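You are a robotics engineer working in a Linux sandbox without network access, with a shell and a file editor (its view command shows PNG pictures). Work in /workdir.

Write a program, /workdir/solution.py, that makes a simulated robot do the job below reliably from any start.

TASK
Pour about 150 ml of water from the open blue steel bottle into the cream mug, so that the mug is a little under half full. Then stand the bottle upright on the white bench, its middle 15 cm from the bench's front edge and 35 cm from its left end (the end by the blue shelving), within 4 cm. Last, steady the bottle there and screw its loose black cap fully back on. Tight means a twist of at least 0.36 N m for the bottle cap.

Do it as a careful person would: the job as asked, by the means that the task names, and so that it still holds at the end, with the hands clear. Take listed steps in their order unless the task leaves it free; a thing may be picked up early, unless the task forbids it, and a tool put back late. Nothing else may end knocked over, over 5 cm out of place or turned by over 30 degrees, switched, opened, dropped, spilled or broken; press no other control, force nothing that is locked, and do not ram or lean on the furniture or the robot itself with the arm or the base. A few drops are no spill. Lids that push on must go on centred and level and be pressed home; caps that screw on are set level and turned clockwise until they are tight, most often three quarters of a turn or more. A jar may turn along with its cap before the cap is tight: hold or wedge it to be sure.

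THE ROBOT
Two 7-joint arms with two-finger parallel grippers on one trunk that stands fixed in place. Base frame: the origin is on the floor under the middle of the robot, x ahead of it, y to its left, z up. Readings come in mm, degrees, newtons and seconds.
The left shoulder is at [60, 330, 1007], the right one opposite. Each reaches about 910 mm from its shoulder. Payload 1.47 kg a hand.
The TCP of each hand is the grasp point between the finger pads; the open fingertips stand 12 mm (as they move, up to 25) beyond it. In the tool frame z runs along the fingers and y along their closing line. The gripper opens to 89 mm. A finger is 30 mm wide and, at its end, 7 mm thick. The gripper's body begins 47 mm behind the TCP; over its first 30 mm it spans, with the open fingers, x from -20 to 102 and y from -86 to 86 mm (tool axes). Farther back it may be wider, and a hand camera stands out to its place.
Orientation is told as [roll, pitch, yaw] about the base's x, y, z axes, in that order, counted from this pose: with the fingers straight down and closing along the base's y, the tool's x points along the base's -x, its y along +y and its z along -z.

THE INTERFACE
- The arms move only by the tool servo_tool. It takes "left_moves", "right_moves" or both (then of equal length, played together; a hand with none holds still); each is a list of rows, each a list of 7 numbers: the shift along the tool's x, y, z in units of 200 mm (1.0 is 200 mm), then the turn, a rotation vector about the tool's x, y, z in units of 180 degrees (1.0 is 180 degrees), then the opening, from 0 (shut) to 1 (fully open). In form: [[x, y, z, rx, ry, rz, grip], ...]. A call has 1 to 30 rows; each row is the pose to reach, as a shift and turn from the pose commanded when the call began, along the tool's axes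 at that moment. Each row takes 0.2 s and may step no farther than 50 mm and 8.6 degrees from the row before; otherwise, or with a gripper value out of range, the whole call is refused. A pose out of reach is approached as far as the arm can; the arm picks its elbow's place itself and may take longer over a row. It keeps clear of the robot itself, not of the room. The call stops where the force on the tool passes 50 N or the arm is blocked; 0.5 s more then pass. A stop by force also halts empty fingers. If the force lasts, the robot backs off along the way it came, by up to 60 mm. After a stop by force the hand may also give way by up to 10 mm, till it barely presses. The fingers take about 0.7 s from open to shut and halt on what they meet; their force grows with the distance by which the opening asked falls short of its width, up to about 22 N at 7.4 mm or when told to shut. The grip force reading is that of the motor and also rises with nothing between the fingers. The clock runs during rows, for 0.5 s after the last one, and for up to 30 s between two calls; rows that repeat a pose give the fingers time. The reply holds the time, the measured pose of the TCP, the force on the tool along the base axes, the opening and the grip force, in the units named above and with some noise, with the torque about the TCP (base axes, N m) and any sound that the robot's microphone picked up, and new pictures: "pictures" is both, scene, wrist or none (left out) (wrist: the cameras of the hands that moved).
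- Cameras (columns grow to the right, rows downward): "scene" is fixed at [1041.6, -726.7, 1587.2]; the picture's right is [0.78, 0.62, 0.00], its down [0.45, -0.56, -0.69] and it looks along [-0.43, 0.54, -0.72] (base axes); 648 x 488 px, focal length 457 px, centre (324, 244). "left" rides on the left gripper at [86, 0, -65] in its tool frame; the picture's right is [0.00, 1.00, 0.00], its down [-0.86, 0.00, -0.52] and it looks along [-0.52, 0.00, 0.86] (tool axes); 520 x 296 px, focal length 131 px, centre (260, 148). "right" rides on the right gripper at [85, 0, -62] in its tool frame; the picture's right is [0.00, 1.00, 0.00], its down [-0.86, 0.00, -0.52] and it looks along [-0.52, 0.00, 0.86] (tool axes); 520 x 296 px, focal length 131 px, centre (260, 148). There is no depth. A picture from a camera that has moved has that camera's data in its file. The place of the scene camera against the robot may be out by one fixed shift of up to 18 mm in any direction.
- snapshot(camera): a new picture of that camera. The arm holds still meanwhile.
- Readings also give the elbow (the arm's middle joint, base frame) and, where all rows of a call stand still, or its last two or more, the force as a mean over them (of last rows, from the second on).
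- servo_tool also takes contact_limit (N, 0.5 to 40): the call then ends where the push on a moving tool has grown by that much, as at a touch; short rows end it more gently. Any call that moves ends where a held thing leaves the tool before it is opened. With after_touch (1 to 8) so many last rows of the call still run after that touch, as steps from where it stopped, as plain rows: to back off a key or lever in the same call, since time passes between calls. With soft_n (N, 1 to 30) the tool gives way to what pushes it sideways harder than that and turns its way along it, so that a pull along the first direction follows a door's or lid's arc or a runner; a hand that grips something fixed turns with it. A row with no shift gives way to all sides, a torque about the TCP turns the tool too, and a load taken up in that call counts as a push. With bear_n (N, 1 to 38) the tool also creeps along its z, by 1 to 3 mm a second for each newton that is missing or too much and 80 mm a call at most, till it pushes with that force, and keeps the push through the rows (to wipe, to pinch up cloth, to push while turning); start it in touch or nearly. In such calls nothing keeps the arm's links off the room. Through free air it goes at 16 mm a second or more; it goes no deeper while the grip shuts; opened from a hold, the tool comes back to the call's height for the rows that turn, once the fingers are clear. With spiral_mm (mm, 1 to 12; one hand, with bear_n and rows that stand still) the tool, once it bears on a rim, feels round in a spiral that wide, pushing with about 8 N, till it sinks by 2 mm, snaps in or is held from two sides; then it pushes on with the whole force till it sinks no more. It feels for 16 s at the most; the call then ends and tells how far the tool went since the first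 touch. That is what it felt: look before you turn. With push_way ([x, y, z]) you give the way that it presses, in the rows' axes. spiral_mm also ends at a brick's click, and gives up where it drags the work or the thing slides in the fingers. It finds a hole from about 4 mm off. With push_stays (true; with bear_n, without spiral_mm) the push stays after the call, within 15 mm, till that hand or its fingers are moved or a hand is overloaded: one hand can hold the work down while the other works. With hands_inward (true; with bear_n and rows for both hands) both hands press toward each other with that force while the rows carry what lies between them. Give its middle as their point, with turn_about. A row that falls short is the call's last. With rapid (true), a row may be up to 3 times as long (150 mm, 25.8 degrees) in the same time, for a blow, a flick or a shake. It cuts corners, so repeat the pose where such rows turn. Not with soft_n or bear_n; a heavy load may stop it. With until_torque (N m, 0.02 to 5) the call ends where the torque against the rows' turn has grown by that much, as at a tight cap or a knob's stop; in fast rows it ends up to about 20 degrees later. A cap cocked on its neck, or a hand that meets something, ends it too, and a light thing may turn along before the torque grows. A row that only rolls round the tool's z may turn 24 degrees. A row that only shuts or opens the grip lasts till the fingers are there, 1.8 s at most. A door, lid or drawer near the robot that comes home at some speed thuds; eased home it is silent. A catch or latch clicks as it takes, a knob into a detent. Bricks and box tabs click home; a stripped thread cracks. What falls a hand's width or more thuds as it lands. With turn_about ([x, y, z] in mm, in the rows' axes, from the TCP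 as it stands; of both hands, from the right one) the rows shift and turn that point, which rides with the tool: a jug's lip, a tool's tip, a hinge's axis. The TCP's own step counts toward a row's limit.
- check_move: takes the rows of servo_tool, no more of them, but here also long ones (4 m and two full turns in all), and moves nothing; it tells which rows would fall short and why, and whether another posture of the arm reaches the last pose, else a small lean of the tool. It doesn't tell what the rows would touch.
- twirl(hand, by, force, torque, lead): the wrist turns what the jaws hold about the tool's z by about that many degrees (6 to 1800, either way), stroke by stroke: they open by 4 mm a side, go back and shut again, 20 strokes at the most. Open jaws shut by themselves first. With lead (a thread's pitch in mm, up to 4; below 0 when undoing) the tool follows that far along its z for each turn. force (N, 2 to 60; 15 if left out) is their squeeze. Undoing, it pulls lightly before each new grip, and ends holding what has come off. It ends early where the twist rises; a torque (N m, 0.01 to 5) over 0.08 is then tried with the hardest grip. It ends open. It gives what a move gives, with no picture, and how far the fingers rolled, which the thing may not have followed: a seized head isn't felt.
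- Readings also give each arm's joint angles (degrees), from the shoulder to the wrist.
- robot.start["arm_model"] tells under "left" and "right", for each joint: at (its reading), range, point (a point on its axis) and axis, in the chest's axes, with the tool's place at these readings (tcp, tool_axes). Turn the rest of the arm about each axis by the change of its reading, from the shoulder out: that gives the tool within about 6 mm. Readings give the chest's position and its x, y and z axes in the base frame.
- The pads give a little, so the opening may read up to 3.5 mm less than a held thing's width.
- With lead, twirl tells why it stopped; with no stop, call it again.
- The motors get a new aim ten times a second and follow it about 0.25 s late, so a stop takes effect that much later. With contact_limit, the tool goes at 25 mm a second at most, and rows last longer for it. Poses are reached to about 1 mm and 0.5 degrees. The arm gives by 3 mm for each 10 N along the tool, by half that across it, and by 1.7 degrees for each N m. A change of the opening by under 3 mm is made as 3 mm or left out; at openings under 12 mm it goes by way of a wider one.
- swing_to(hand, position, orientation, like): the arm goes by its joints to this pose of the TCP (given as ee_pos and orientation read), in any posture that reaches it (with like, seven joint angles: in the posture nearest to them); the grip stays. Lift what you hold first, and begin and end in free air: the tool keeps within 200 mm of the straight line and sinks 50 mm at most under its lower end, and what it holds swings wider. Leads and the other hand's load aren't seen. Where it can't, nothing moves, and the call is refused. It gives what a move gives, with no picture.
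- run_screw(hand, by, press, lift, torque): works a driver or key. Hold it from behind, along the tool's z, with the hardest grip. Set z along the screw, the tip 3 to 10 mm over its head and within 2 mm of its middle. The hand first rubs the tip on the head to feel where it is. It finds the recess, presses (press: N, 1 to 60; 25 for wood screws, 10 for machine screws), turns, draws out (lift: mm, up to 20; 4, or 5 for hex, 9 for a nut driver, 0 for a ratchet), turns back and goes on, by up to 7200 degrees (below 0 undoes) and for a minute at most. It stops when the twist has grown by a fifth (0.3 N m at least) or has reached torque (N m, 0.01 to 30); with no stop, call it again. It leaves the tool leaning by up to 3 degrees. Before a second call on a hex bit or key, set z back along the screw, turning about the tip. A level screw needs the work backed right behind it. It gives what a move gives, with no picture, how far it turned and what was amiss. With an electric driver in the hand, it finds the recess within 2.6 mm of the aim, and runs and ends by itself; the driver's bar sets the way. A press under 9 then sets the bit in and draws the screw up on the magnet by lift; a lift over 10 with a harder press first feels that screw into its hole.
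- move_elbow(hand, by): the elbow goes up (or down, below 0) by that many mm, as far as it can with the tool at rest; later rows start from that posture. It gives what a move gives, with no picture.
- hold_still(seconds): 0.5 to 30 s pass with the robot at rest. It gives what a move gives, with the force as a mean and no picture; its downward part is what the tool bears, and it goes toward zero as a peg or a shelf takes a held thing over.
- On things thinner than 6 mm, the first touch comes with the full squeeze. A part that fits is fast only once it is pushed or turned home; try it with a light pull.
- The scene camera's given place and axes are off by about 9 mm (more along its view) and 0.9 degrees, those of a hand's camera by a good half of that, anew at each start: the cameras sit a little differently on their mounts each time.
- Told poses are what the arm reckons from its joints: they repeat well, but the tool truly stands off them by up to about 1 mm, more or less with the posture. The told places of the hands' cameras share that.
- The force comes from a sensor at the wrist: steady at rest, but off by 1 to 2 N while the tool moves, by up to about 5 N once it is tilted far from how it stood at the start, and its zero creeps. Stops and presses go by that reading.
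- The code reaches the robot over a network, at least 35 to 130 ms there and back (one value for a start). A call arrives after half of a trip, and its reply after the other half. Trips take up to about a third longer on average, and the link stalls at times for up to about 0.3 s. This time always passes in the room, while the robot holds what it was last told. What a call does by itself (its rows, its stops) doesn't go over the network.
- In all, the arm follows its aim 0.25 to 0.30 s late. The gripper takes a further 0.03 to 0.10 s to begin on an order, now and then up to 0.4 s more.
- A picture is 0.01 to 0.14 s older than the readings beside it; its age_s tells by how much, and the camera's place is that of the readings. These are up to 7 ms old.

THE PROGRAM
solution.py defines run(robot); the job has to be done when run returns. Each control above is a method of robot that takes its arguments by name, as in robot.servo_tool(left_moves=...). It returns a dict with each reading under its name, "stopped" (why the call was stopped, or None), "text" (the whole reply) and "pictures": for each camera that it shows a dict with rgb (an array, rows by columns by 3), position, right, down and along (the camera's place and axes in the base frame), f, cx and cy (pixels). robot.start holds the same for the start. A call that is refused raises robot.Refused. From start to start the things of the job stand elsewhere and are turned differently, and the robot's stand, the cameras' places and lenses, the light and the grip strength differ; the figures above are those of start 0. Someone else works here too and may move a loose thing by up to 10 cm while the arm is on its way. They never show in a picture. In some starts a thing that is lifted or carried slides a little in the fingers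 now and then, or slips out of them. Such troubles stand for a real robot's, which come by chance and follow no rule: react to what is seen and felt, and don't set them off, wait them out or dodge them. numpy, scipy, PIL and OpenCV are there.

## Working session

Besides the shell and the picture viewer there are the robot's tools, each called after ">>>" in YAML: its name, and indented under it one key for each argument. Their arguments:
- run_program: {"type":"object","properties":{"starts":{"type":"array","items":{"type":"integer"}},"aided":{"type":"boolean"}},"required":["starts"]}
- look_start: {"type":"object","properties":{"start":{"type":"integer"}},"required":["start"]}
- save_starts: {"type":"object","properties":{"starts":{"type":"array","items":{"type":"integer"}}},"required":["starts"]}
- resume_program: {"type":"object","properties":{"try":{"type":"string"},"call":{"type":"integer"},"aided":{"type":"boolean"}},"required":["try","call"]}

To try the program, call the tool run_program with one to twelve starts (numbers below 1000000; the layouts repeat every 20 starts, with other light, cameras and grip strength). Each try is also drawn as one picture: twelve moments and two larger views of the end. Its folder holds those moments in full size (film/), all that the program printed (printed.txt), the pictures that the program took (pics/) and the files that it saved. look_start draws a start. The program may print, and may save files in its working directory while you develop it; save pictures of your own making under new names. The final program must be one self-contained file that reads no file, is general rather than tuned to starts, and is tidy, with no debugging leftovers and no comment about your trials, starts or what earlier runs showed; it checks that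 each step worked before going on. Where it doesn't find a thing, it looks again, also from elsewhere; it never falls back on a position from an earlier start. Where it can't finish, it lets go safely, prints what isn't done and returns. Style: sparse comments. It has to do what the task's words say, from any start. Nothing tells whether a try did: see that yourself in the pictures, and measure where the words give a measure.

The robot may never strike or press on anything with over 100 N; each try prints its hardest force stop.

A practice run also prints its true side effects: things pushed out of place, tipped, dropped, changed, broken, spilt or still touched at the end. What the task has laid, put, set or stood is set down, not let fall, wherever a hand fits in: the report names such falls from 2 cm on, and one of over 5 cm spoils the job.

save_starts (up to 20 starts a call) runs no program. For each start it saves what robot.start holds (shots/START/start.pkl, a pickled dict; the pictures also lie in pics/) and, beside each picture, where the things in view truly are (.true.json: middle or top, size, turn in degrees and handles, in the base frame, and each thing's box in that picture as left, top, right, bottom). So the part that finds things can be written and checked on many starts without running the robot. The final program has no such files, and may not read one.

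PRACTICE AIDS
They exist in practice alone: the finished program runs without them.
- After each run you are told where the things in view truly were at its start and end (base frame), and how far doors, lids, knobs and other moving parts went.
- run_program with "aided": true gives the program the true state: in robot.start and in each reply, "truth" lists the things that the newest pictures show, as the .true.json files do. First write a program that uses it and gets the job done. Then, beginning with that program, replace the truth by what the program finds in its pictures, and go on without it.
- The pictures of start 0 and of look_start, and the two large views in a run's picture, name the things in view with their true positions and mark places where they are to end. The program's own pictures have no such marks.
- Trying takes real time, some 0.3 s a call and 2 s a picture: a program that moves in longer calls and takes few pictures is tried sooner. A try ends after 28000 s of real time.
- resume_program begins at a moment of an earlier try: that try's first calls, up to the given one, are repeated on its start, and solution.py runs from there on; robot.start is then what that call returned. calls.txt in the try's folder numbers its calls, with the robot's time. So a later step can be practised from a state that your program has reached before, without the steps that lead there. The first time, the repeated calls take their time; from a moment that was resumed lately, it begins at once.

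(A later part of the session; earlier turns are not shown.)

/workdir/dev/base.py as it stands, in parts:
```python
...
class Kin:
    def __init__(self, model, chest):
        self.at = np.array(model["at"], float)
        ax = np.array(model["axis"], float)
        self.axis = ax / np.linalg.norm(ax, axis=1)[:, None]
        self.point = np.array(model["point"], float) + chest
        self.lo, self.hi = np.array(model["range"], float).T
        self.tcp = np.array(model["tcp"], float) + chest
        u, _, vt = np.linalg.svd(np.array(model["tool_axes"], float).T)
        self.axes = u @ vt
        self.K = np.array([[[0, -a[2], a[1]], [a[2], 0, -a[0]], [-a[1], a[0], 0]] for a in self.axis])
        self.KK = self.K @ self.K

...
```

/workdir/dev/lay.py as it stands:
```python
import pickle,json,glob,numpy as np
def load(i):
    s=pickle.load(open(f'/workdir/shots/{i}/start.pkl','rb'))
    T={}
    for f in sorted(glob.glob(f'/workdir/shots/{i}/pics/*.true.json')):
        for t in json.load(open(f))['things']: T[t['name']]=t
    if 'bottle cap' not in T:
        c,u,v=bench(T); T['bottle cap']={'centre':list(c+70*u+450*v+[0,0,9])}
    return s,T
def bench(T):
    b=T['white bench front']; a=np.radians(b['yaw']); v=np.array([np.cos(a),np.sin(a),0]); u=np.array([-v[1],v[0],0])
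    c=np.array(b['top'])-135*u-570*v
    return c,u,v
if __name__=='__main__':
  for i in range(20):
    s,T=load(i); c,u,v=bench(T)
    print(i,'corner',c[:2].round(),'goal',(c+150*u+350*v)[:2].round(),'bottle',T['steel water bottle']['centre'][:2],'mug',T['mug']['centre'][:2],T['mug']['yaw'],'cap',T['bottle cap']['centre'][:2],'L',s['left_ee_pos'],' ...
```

```bash
mkdir -p /workdir/src; cd /workdir/src; cat > a_geom.py <<'E'
"""Pour 150 ml from the bottle into the mug, stand the bottle on its spot and screw its cap on.

Lengths are in mm, angles in degrees, volumes in ml, positions in the robot's base frame.
"""
import itertools
import math
import warnings

import cv2
import numpy as np
from scipy.optimize import least_squares
from scipy.spatial.transform import Rotation

POUR_ML = 150.0
SPOT = (150.0, 350.0)           # from the bench's front edge and from its left end
BENCH_Z = 760.0
BOTTLE_R, BOTTLE_H, LIP_R = 38.0, 213.0, 18.5
MUG_R, MUG_H, HANDLE_R = 39.0, 95.0, 78.0
CAP_R, CAP_H = 23.0, 18.0
FULL_GAP = 89.0

HANDS = ("left", "right")
X, Y, UP = np.eye(3)
FINGERS_DOWN = np.diag([-1.0, 1.0, -1.0])


class Setback(Exception):
    """A step did not work out."""


# ---------------------------------------------------------------- geometry

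def rotvec(v):
    return Rotation.from_rotvec(v).as_matrix()


def logrot(R):
    return Rotation.from_matrix(R).as_rotvec()


def turn(axis, deg):
    return rotvec(np.radians(deg)[..., None] * axis)


def unit(v):
    return v / np.linalg.norm(v, axis=-1, keepdims=True)


def apply(R, v):
    return (R @ np.asarray(v, float)[..., None])[..., 0]


def heading(deg):
    return apply(turn(UP, deg), X)


def bearing(v):
    return np.degrees(np.arctan2(v[..., 1], v[..., 0]))


def wrap(deg):
    return (deg + 180.0) % 360.0 - 180.0


def at_height(p, z):
    p = np.array(p, float)
    p[..., 2] = z
    return p


def apart(a, b):
    return float(np.hypot(a[0] - b[0], a[1] - b[1]))


def ring(radius, z, count):
    return radius * heading(np.arange(count) * 360.0 / count) + z * UP


def from_rpy(rpy):
    return Rotation.from_euler("xyz", rpy, degrees=True).as_matrix() @ FINGERS_DOWN


def to_rpy(R):
    with warnings.catch_warnings():
        warnings.simplefilter("ignore")
        return Rotation.from_matrix(R @ FINGERS_DOWN).as_euler("xyz", degrees=True).tolist()


def tool_axes(yaw, dip=90.0):
    """Fingers pointing along the heading yaw and dip degrees below the level."""
    return turn(UP, yaw) @ turn(Y, dip - 90.0) @ FINGERS_DOWN


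class Kinematics:
    """One arm's joints; works on many postures at once."""

    def __init__(self, model, chest):
        self.at = np.array(model["at"], float)
        self.axis = unit(np.array(model["axis"], float))
        self.point = np.array(model["point"], float) + chest
        self.low, self.high = np.array(model["range"], float).T
        self.tcp = np.array(model["tcp"], float) + chest
        self.axes = Rotation.from_matrix(np.array(model["tool_axes"], float).T).as_matrix()
        self.cross = np.cross(np.eye(3), self.axis[:, None])

    def forward(self, q):
        d = np.radians(q - self.at)[..., None, None]
        steps = np.eye(3) + np.sin(d) * self.cross + (1 - np.cos(d)) * (self.cross @ self.cross)
        R, t = np.eye(3), np.zeros((len(q), 3))
        joints, axes = np.empty((2, len(q), 7, 3))
        for i in range(7):
            joints[:, i] = R @ self.point[i] + t
            axes[:, i] = R @ self.axis[i]
            R = R @ steps[:, i]
            t = joints[:, i] - R @ self.point[i]
        return R @ self.tcp + t, R @ self.axes, joints, axes

    def solve(self, q, p, R, rounds):
        """Least joint motion toward the poses, as the robot does it; also what is left to go."""
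        for i in range(rounds + 1):
            tp, tR, joints, axes = self.forward(q)
            error = np.c_[(p - tp) / 300, logrot(R @ tR.swapaxes(1, 2))]
            size = np.linalg.norm(error, axis=1)
            if i == rounds:
                return q, size * 300
            J = np.concatenate([np.cross(axes, tp[:, None] - joints) / 300, axes], axis=2)
            error *= np.minimum(1, 0.5 / (size + 1e-9))[:, None]
            gram = J.swapaxes(1, 2) @ J + 1e-3 * np.eye(6)
            q = q + np.degrees(J @ np.linalg.solve(gram, error[..., None]))[..., 0]

    def links(self, q):
        """Balls (x, y, z, radius) that cover the arm from the upper arm to the flange."""
        p, R, joints, axes = self.forward(q)
        shoulder, elbow, wrist, back = joints[:, 1], joints[:, 3], joints[:, 5], joints[:, 6]
        along = unit(p - back)
        forearm = axes[:, 4] * np.sum((elbow - wrist) * axes[:, 4], axis=1)[:, None]
        balls = [((shoulder + elbow) / 2, 70), (elbow, 72), (wrist, 58), (back - 95 * along, 50),
                 (back - 45 * along, 48), (back + 5 * along, 46)]
        balls += [(wrist + share * forearm, 58) for share in (0.2, 0.4, 0.6, 0.8)]
        return p, R, np.stack([np.c_[c, np.full(len(q), r)] for c, r in balls], axis=1)


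def hand_balls(gap):
    """Balls that cover the gripper and its camera, in the tool frame; the fingers come first."""
    tip = 12 + 0.25 * (FULL_GAP - gap)
    sides = [(8, gap / 2 + 4, tip - 8, 8), (-8, gap / 2 + 4, tip - 8, 8), (0, gap / 2 + 7, -14, 16),
             (0, gap / 2 + 14, -38, 18), (0, gap / 4 + 43, -62, 22), (0, 30, -95, 38)]
    middle = [(86, 0, -65, 19), (62, 0, -85, 24), (70, 0, -110, 24), (-52, 0, -95, 26), (0, 0, -125, 44)]
    return np.array([(x, s * y, z, r) for x, y, z, r in sides for s in (1, -1)] + middle, float)


def carried(balls, p, R):
    centres = balls[:, :3] @ R.swapaxes(-1, -2) + p[..., None, :]
    return np.concatenate([centres, np.broadcast_to(balls[:, 3:], centres.shape[:-1] + (1,))], axis=-1)


class Bench:
    """The bench's frame: u runs in from the front edge, v along it from the left end."""

    def __init__(self, corner, yaw):
        self.corner, self.yaw = at_height(corner, BENCH_Z), yaw
        self.u, self.v = heading(yaw), heading(yaw - 90.0)

    def point(self, u, v):
        return self.corner + np.multiply.outer(u, self.u) + np.multiply.outer(v, self.v)

    def coords(self, p):
        return (p - self.corner) @ self.u, (p - self.corner) @ self.v


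class Room:
    """What a motion must keep clear of. Behind the bench's free front strip, clutter is assumed."""
    CLUTTER = ((255, 150, 40), (360, 0, 70), (285, 660, 160), (500, 0, 450), (0, 1280, 300))

    def __init__(self, bench, posts=(), balls=None):
        self.bench, self.posts, self.balls = bench, list(posts), balls

    def clearance(self, balls):
        c, radius = balls[..., :3], balls[..., 3]
        u, v = self.bench.coords(c)
        x, y, z = c[..., 0], c[..., 1], c[..., 2]

        def gap(*beyond):
            return np.sqrt(sum(np.maximum(b, 0) ** 2 for b in beyond))

        gaps = [gap(-u, -v, z - BENCH_Z), gap(v + 330), gap(x - 165, np.abs(y) - 455, z - 745)]
        gaps += [gap(u0 - u, v0 - v, z - BENCH_Z - height) for u0, v0, height in self.CLUTTER]
        gaps += [gap(np.hypot(x - p[0], y - p[1]) - r, z - BENCH_Z - height) for p, r, height in self.posts]
        if self.balls is not None:
            gaps += [np.linalg.norm(c - b[:3], axis=-1) - b[3] for b in self.balls]
        return (np.min(gaps, axis=0) - radius).min(axis=-1)


def posts_of(name, p):
    """A thing as upright cylinders: place, radius, height."""
    shapes = {"bottle": ((BOTTLE_R, 175), (22, BOTTLE_H + 6)), "cap": ((CAP_R, CAP_H),),
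              "mug": ((MUG_R, MUG_H), (HANDLE_R, MUG_H - 10))}
    return [(p, r, height) for r, height in shapes[name]]

E
cat > b_plan.py <<'E'

# ---------------------------------------------------------------- planning

class Routes:
    """Many possible motions of one arm, played through together, each with its cost and choices."""

    def __init__(self, kin, q, cost=None, notes=None):
        self.kin, self.q = kin, np.atleast_2d(q)
        self.cost = np.zeros(len(self.q)) if cost is None else cost
        self.notes = notes or {}

    def __len__(self):
        return len(self.q)

    def __getitem__(self, key):
        return self.notes[key]

    def pick(self, index):
        return Routes(self.kin, self.q[index], self.cost[index], {k: v[index] for k, v in self.notes.items()})

    def best(self, count):
        order = np.argsort(self.cost)[:count]
        return self.pick(order[np.isfinite(self.cost[order])])

    def branch(self, **options):
        combos = np.array(list(itertools.product(*options.values())), float)
        routes = self.pick(np.repeat(np.arange(len(self)), len(combos)))
        routes.notes.update(zip(options, np.tile(combos, (len(self), 1)).T))
        return routes

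    def alive(self):
        routes = self.best(len(self))
        if not len(routes):
            raise Setback("there is no safe way for the arm")
        return routes

    def strain(self, q, room, load):
        p, R, links = self.kin.links(q)
        margin = np.minimum(q - self.kin.low, self.kin.high - q).min(axis=1)
        span = np.linalg.norm(links[:, 2, :3] - self.kin.point[1], axis=1)
        arm, hand = room.clearance(links), room.clearance(carried(load, p, R))
        trunk = np.minimum(p[:, 0], links[:, 2:6, 0].min(axis=1) + 40)
        trunk = np.maximum(trunk, np.linalg.norm(at_height(p - self.kin.point[0], 0), axis=1) - 200)
        cost = (shortfall(margin, 25, 4) + shortfall(arm, 45, 8) + shortfall(hand, 22, 2)
                + shortfall(650 - span, 25, 2) + shortfall(trunk, 270, 200))
        return cost

    def move(self, p, R, room, load, steps):
        """A straight move of the tool."""
        p0, R0, _, _ = self.kin.forward(self.q)
        spin = logrot(R @ R0.swapaxes(1, 2))
        shares = np.arange(1, steps + 1) / steps
        return self.follow([(p0 + s * (p - p0), rotvec(s * spin) @ R0) for s in shares], room, load)

    def follow(self, poses, room, load):
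        worst = np.zeros(len(self))
        for p, R in poses:
            q, missed = self.kin.solve(self.q, p, R, 3)
            jump = np.abs(q - self.q).max(axis=1)
            cost = self.strain(q, room, load) + shortfall(45 - jump, 22, 0) + np.where(missed > 2, np.inf, 0)
            self.q, worst = q, np.maximum(worst, cost)
            self.cost = self.cost + jump / 1000
        self.cost = self.cost + worst
        return self.alive()

    def enter(self, pose_of, room, load):
        """A swing by the joints to the pose, into each kind of posture that reaches it."""
        routes = self.branch(upper=(-40, 0, 40), fore=(-150, -80, 0, 80, 150))
        p, R = pose_of(routes)
        kin, start = self.kin, routes.q
        aim = bearing(p - kin.point[0]) * np.sign(kin.axis[0, 2])
        seed = np.zeros_like(start) + (0, 25, 0, 85, 0, 50, 0)
        seed[:, 0], seed[:, 2], seed[:, 4] = aim - 0.7 * routes["upper"], routes["upper"], routes["fore"]
        seed = np.where(((routes["upper"] == 0) & (routes["fore"] == 0))[:, None], start, seed)
        _, tR, _, axes = kin.forward(seed)
        roll = np.sum(np.cross(tR[..., 1], R[..., 1]) * axes[:, 6], axis=1)
        seed[:, 6] += np.degrees(np.arctan2(roll, np.sum(tR[..., 1] * R[..., 1], axis=1)))
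        q, missed = kin.solve(seed, p, R, 16)
        routes.q = routes.notes["posture"] = wrap(q)
        routes.cost = routes.cost + np.where(missed > 1, np.inf, routes.strain(routes.q, room, load))
        routes.notes["from"] = start
        routes = routes.alive()
        start, sweep = routes["from"], routes.q - routes["from"]
        for share in np.arange(1, 10) / 10:
            tp, tR, links = kin.links(start + share * sweep)
            free = room.clearance(np.concatenate([links, carried(load, tp, tR)], axis=1))
            routes.cost += shortfall(free, 70, 25) / 3
        routes.cost += np.abs(sweep).max(axis=1) / 500
        return routes.alive()


def shortfall(value, good, least):
    """A cost that is 0 from good on, grows to 1 at least and is endless below that."""
    return np.where(value < least, np.inf, np.clip((good - value) / (good - least), 0, 1) ** 2)


class Hold:
    """How the bottle sits in the hand: its foot and its axis in the tool frame."""

    def __init__(self, foot, axis):
        self.foot, self.axis = foot, axis
        side = unit(np.cross(Y, axis))
        self.frame = np.column_stack([side, np.cross(axis, side), axis])
        body = np.vstack([np.c_[ring(BOTTLE_R - 8, 8, 10), np.full(10, 9.0)],
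                          [(0, 0, z, r) for z, r in ((40, 38), (70, 38), (100, 38), (140, 38), (170, 30), (200, 23))]])
        self.balls = np.vstack([hand_balls(2 * BOTTLE_R), carried(body, foot, self.frame)])

    def upright(self, place, yaw):
        """The tool's pose that has the bottle upright with its foot at place."""
        level = self.frame.T
        R = turn(UP, yaw - bearing(level[:, 2])) @ level
        return place - apply(R, self.foot), R

    def pouring(self, side, low):
        """Rolls about the fingers' axis, tilts and TCP places, for a mug at the origin and yaw 0."""
        _, upright = self.upright(np.zeros(3), 0.0)
        rolls = np.arange(0.0, 135.0, 1.0)
        R = upright @ turn(UP, side * rolls)
        axis = R @ self.axis
        tilts = np.degrees(np.arccos(np.clip(axis[:, 2], -1, 1)))
        toward = unit(at_height(np.vstack([axis[1:2], axis[1:]]), 0))
        downhill = toward * axis[:, 2:] - UP * np.sin(np.radians(tilts))[:, None]
        lip = R @ self.foot + BOTTLE_H * axis + LIP_R * downhill
        back = np.interp(tilts, (0, 50), (115, 13))
        p = -back[:, None] * toward - lip + (MUG_H + 25) * UP
        balls = carried(self.balls, p, R)
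        rise = (low + balls[..., 3] - balls[..., 2]).max(axis=1).clip(0)
        for _, radius, height in posts_of("mug", None):
            beside = np.maximum(np.hypot(balls[..., 0], balls[..., 1]) - radius, 0)
            reach = (balls[..., 3] + 18) ** 2 - beside ** 2
            need = np.where(reach > 0, height + np.sqrt(reach.clip(0)) - balls[..., 2], 0)
            rise = np.maximum(rise, need.max(axis=1))
        z = (p[:, 2] + rise - 1.5 * np.abs(rolls[:, None] - rolls)).max(axis=1)
        return tilts, at_height(p, z), R, z + lip[:, 2] - MUG_H

E
cat > /workdir/dev/pl1.py <<'E'
import sys,time
sys.path.insert(0,'/workdir/dev')
from lay import *
exec(open('/workdir/src/a_geom.py').read()+open('/workdir/src/b_plan.py').read())
np.set_printoptions(precision=0,suppress=True,linewidth=200)
def hold_for(dip,flip,H=118):
    R=tool_axes(0.,dip)@turn(UP,180.*flip)
    return Hold(R.T@(-H*UP),R.T@UP)
if __name__=='__main__':
  for dip,flip in((0,0),(20,0),(0,1),(10,1)):
    h=hold_for(dip,flip); t,p,R,lh=h.pouring(1,25)
    print(dip,flip,t[::10],'\n',lh[::10],'\n',p[::10].T)
  s,T=load(0); k=Kinematics(s['arm_model']['left'],np.array(s['chest position']))
  print(k.forward(np.array([s['left_joint angles']]))[:2], k.links(np.array([s['left_joint angles']]))[2])
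E
python3 /workdir/dev/pl1.py
```

```text
0 0 [  0.  10.  20.  30.  40.  50.  60.  70.  80.  90. 100. 110. 120. 130.] 
 [170. 151. 135. 133. 130. 124. 111.  91.  62.  31.  25.  25.  25.  25.] 
 [[  0.   0.   0.   0.   0.   0.   0.   0.   0.   0.   0.   0.   0.   0.]
 [134. 129. 124. 117. 109.  98. 105. 109. 110. 108. 103.  96.  86.  74.]
 [170. 155. 147. 155. 164. 172. 174. 171. 158. 144. 155. 170. 184. 195.]]
20 0 [  0.   9.  19.  28.  37.  47.  56.  65.  74.  83.  92. 101. 109. 117.] 
 [170. 151. 136. 125. 113. 105.  95.  81.  63.  42.  25.  25.  25.  25.] 
 [[  0.   4.   8.  11.  14.  16.  20.  25.  30.  35.  40.  45.  49.  53.]
 [133. 130. 125. 118. 110. 100. 100. 104. 105. 104.  99.  92.  83.  72.]
 [170. 155. 147. 145. 144. 148. 153. 153. 150. 145. 142. 156. 168. 179.]]
0 1 [  0.  10.  20.  30.  40.  50.  60.  70.  80.  90. 100. 110. 120. 130.] 
 [170. 151. 135. 133. 130. 124. 111.  91.  62.  31.  25.  25.  25.  25.] 
 [[ -0.  -0.  -0.  -0.  -0.  -0.   0.   0.   0.   0.   0.   0.   0.   0.]
 [134. 129. 124. 117. 109.  98. 105. 109. 110. 108. 103.  96.  86.  74.]
 [170. 155. 147. 155. 164. 172. 174. 171. 158. 144. 155. 170. 184. 195.]]
10 1 [  0.  10.  20.  30.  39.  49.  59.  69.  79.  88.  98. 108. 117. 126.] 
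 [170. 151. 135. 123. 119. 114. 102.  84.  60.  34.  25.  25.  25.  25.] 
 [[  0.   2.   4.   5.   7.   8.  10.  13.  16.  19.  21.  24.  26.  27.]
 [133. 129. 124. 118. 109.  98. 103. 107. 109. 107. 102.  95.  85.  74.]
 [170. 155. 147. 144. 153. 160. 164. 162. 154. 145. 152. 166. 180. 191.]]
(array([[ 359.,  159., 1118.]]), array([[[-1., -0.,  0.],
        [-0.,  1., -0.],
        [-0., -0., -1.]]])) [[[  38.  366. 1150.   70.]
  [  17.  402. 1292.   72.]
  [ 298.  204. 1364.   58.]
  [ 359.  159. 1362.   50.]
  [ 359.  159. 1312.   48.]
  [ 359.  159. 1262.   46.]
  [ 243.  245. 1365.   58.]
  [ 188.  286. 1366.   58.]
  [ 133.  326. 1367.   58.]
  [  78.  367. 1368.   58.]]]
```

```bash
cd /workdir; cat > dev/pl2.py <<'E'
from pl1 import *
HOVER=1090
def world(i):
    s,T=load(i); c,u,v=bench(T); B=Bench(c,bearing(u))
    P={n:at_height(T[k]['centre'],BENCH_Z) for n,k in(('bottle','steel water bottle'),('mug','mug'),('cap','bottle cap'))}
    K={h:Kinematics(s['arm_model'][h],np.array(s['chest position'])) for h in HANDS}
    return s,B,P,K
def room(B,P,*names):
    return Room(B,[x for n in names for x in posts_of(n,P[n])])
def plan(s,B,P,K,hand,hold,verbose=0):
    k=K[hand]; r=Routes(k,np.array(s[hand+'_joint angles']))
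    full=room(B,P,'bottle','mug','cap'); rest=room(B,P,'mug','cap'); op=hand_balls(89)
    out=bearing(P['bottle']-k.point[0])
    r=r.branch(grasp=out+np.arange(-90,91,15))
    def pre(r,z=None):
        p,R=hold.upright(P['bottle'],r['grasp']); p=p-85*R[:,:,2]
        return (p if z is None else at_height(p,z)),R
    r=r.enter(lambda r:pre(r,HOVER),full,op); n=[len(r)]
    r=r.move(*pre(r),full,op,5); n.append(len(r))
    r=r.move(*hold.upright(P['bottle'],r['grasp']),rest,op,2).best(60); n.append(len(r))
    r=r.branch(high=(30,125),side=(-1,1),swivel=np.arange(-75,76,25))
    r=r.move(*hold.upright(P['bottle']+r['high'][:,None]*UP,r['grasp']),rest,hold.balls,1)
    r.cost+=(r['high']>50)*0.15
    tab={sd:hold.pouring(sd,30) for sd in(-1,1)}
    def pour(r,i):
        Rz=turn(UP,r['grasp']+r['swivel']); pos=(r['side']>0)
        p=np.where(pos[:,None],tab[1][1][i],tab[-1][1][i]); R=np.where(pos[:,None,None],tab[1][2][i],tab[-1][2][i])
        return P['mug']+apply(Rz,p),Rz@R
    p,R=pour(r,0); p[:,2]+=r['high']-30
    r=r.move(p,R,rest,hold.balls,7).best(400); n.append(len(r))
    r=r.move(*pour(r,0),rest,hold.balls,1)
    r.notes['q0']=r.q
    last=int(np.searchsorted(tab[1][0],100))
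    for i in np.linspace(0,last,11)[1:].astype(int): r=r.follow([pour(r,i)],rest,hold.balls) if 0 else r
    r=r.follow([pour(r,i) for i in np.linspace(0,last,11)[1:].astype(int)],rest,hold.balls).best(40); n.append(len(r))
    r.notes['q1']=r.q; r.q=r['q0']; G=B.point(*SPOT)
    r=r.branch(high2=(30,125),stand=bearing(G-k.point[0])+np.arange(-60,61,20))
    r.cost+=(r['high2']>50)*0.15
    p,R=pour(r,0); p[:,2]+=r['high2']-30
    r=r.move(p,R,rest,hold.balls,1)
    r=r.move(*hold.upright(G+r['high2'][:,None]*UP,r['stand']),rest,hold.balls,9); n.append(len(r))
    r=r.move(*hold.upright(G,r['stand']),rest,op,1)
    p,R=hold.upright(G,r['stand'])
    r=r.move(p-85*R[:,:,2],R,rest,op,2).best(1)
    if verbose: print(n,{k:v[0] for k,v in r.notes.items() if k!='from'},r.q)
    return r.cost[0]
if __name__=='__main__':
  fam=[(0,0,118),(20,0,100),(15,0,100),(0,1,118),(10,1,110)]
  print(fam)
  for i in range(20):
    w=world(i); row=[]; t=time.time()
    for f in fam:
        for h in HANDS:
            try: row.append('%5.2f'%plan(*w,h,hold_for(*f)))
            except Setback: row.append('  -  ')
        row.append('|')
    print(i,*row,round(time.time()-t,1))
E
cd dev; OMP_NUM_THREADS=1 python3 pl2.py
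```

```text
[(0, 0, 118), (20, 0, 100), (15, 0, 100), (0, 1, 118), (10, 1, 110)]
0  1.16  1.14 |  0.52  0.52 |  0.79  0.76 |  0.64  0.89 |  0.63  0.72 | 6.8
1   -    1.27 |   -    0.56 |   -    0.81 |   -    0.64 |   -    0.62 | 5.4
2  1.32  1.49 |  0.50  0.62 |  0.76  0.91 |  0.67  1.18 |  0.65  0.71 | 6.2
3  1.33  1.36 |  0.73  0.49 |  0.81  0.79 |  0.67  0.81 |  0.64  0.65 | 7.0
4  1.56  1.52 |  0.76  0.64 |  0.99  0.90 |  0.82  1.15 |  0.80  0.92 | 4.7
5  1.66  1.59 |  0.67  0.63 |  0.99  0.92 |  0.79  1.20 |  0.72  1.17 | 5.0
6  1.25  1.30 |  0.86  0.72 |  0.80  0.94 |  0.92  1.14 |  0.99  0.97 | 5.1
7  1.09  1.17 |  0.65  0.71 |  0.81  0.83 |  0.61   -   |  0.66  1.94 | 7.9
8  1.15  1.15 |  0.53  0.54 |  0.70  0.70 |  0.67  1.06 |  0.63  0.71 | 7.4
9   -    1.49 |   -    0.70 |   -    0.93 |   -    0.85 |   -    0.84 | 3.9
10  1.30  1.35 |  1.07  0.58 |  1.10  0.82 |  0.67  1.16 |  0.70  0.90 | 6.2
11  1.15  1.29 |  1.08  0.60 |  1.22  0.86 |  0.54  0.93 |  0.54  0.61 | 5.7
12  1.35  1.46 |  0.53  0.64 |  0.80  0.93 |  0.68  0.92 |  0.62  0.70 | 5.9
13  1.81  2.45 |   -    1.58 |   -     -   |  1.05  1.62 |  1.18  1.81 | 3.5
14  1.18  1.12 |  0.52  0.47 |  0.79  0.71 |  0.66  0.94 |  0.60  0.76 | 6.0
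15  0.97  1.17 |  1.67  0.57 |  1.26  0.74 |  0.59  0.92 |  0.56  0.65 | 6.1
16   -     -   |   -     -   |   -     -   |   -     -   |   -     -   | 2.9
17  1.73  1.45 |  0.64  0.62 |  0.91  0.88 |  0.73  1.14 |  0.68  1.03 | 6.1
18  1.16  1.27 |   -    0.68 |   -    0.76 |  0.80  0.82 |  0.83  0.68 | 6.0
19  1.34  1.39 |   -    0.62 |  1.11  0.88 |  0.68  0.98 |  0.67  0.65 | 6.0
```

```bash
cd /workdir; ls runs/008_start0/pics runs/004_start0/pics | head -70; python3 - <<'E'
import cv2,numpy as np
a=cv2.imread('start0/pics/000_left.png'); print(a.shape)
import glob
fs=sorted(glob.glob('runs/008_start0/pics/*scene.png')); print(fs)
im=cv2.imread(fs[-1]); cv2.imwrite('/tmp/v.png',cv2.resize(im[0:300,200:560],None,fx=3,fy=3,interpolation=cv2.INTER_CUBIC))
E
```

```text
runs/004_start0/pics:
046_scene.json
046_scene.png
047_left.json
047_left.png
224_scene.json
224_scene.png
225_left.json
225_left.png

runs/008_start0/pics:
051_scene.json
051_scene.png
053_left.json
053_left.png
055_left.json
055_left.png
056_left.json
056_left.png
057_left.json
057_left.png
058_left.json
058_left.png
060_left.json
060_left.png
061_scene.json
061_scene.png
064_left.json
064_left.png
071_scene.json
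071_scene.png
072_left.json
072_left.png
072_scene.json
072_scene.png
073_left.json
073_left.png
074_left.json
074_left.png
074_scene.json
074_scene.png
075_scene.json
075_scene.png
087_scene.json
087_scene.png
(296, 520, 3)
['runs/008_start0/pics/051_scene.png', 'runs/008_start0/pics/061_scene.png', 'runs/008_start0/pics/071_scene.png', 'runs/008_start0/pics/072_scene.png', 'runs/008_start0/pics/074_scene.png', 'runs/008_start0/pics/075_scene.png', 'runs/008_start0/pics/087_scene.png']
```

View /tmp/v.png

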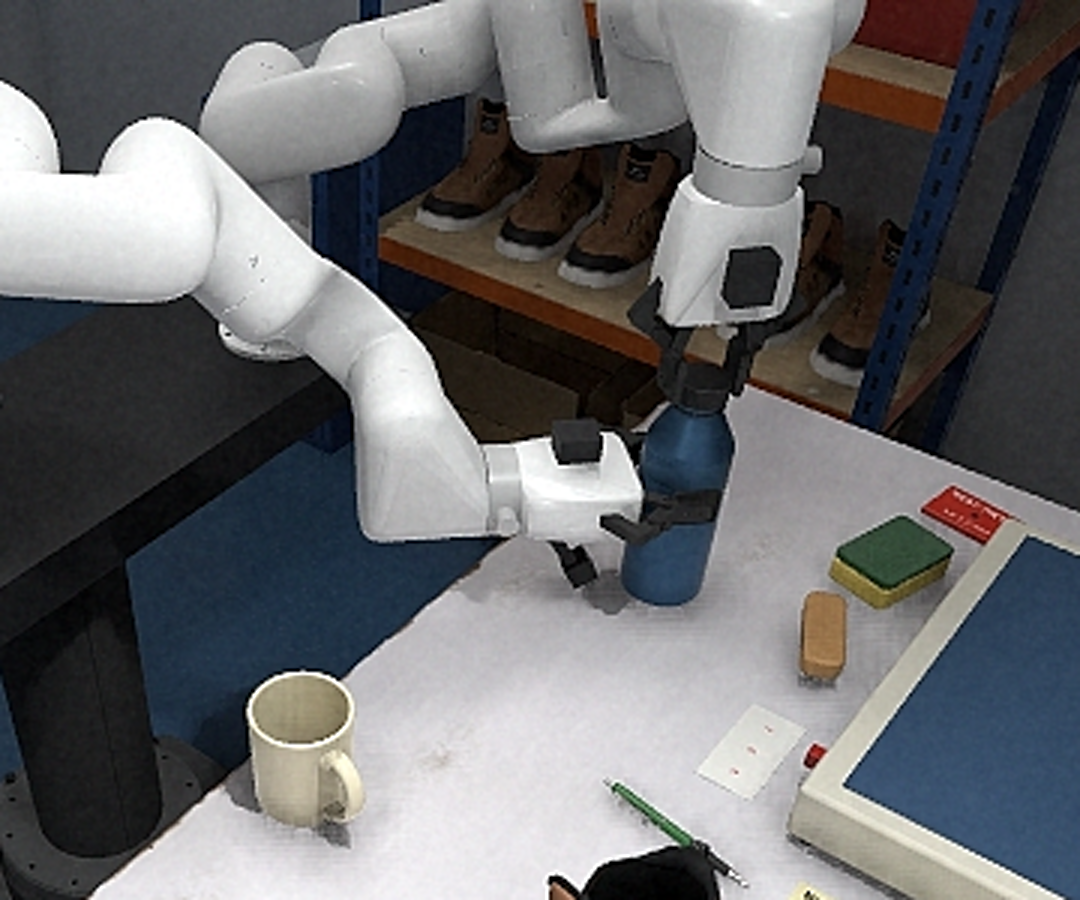

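```bash
cd /workdir; python3 - <<'E'
import cv2,numpy as np
fs=['053','055','057','060','072','073']
ims=[cv2.imread(f'runs/008_start0/pics/{f}_left.png') for f in fs]
im=np.vstack([np.hstack(ims[i:i+2]) for i in (0,2,4)])
cv2.imwrite('/tmp/v.png',cv2.resize(im,None,fx=1.5,fy=1.5,interpolation=cv2.INTER_CUBIC))
E
```

```text
(no output)
```

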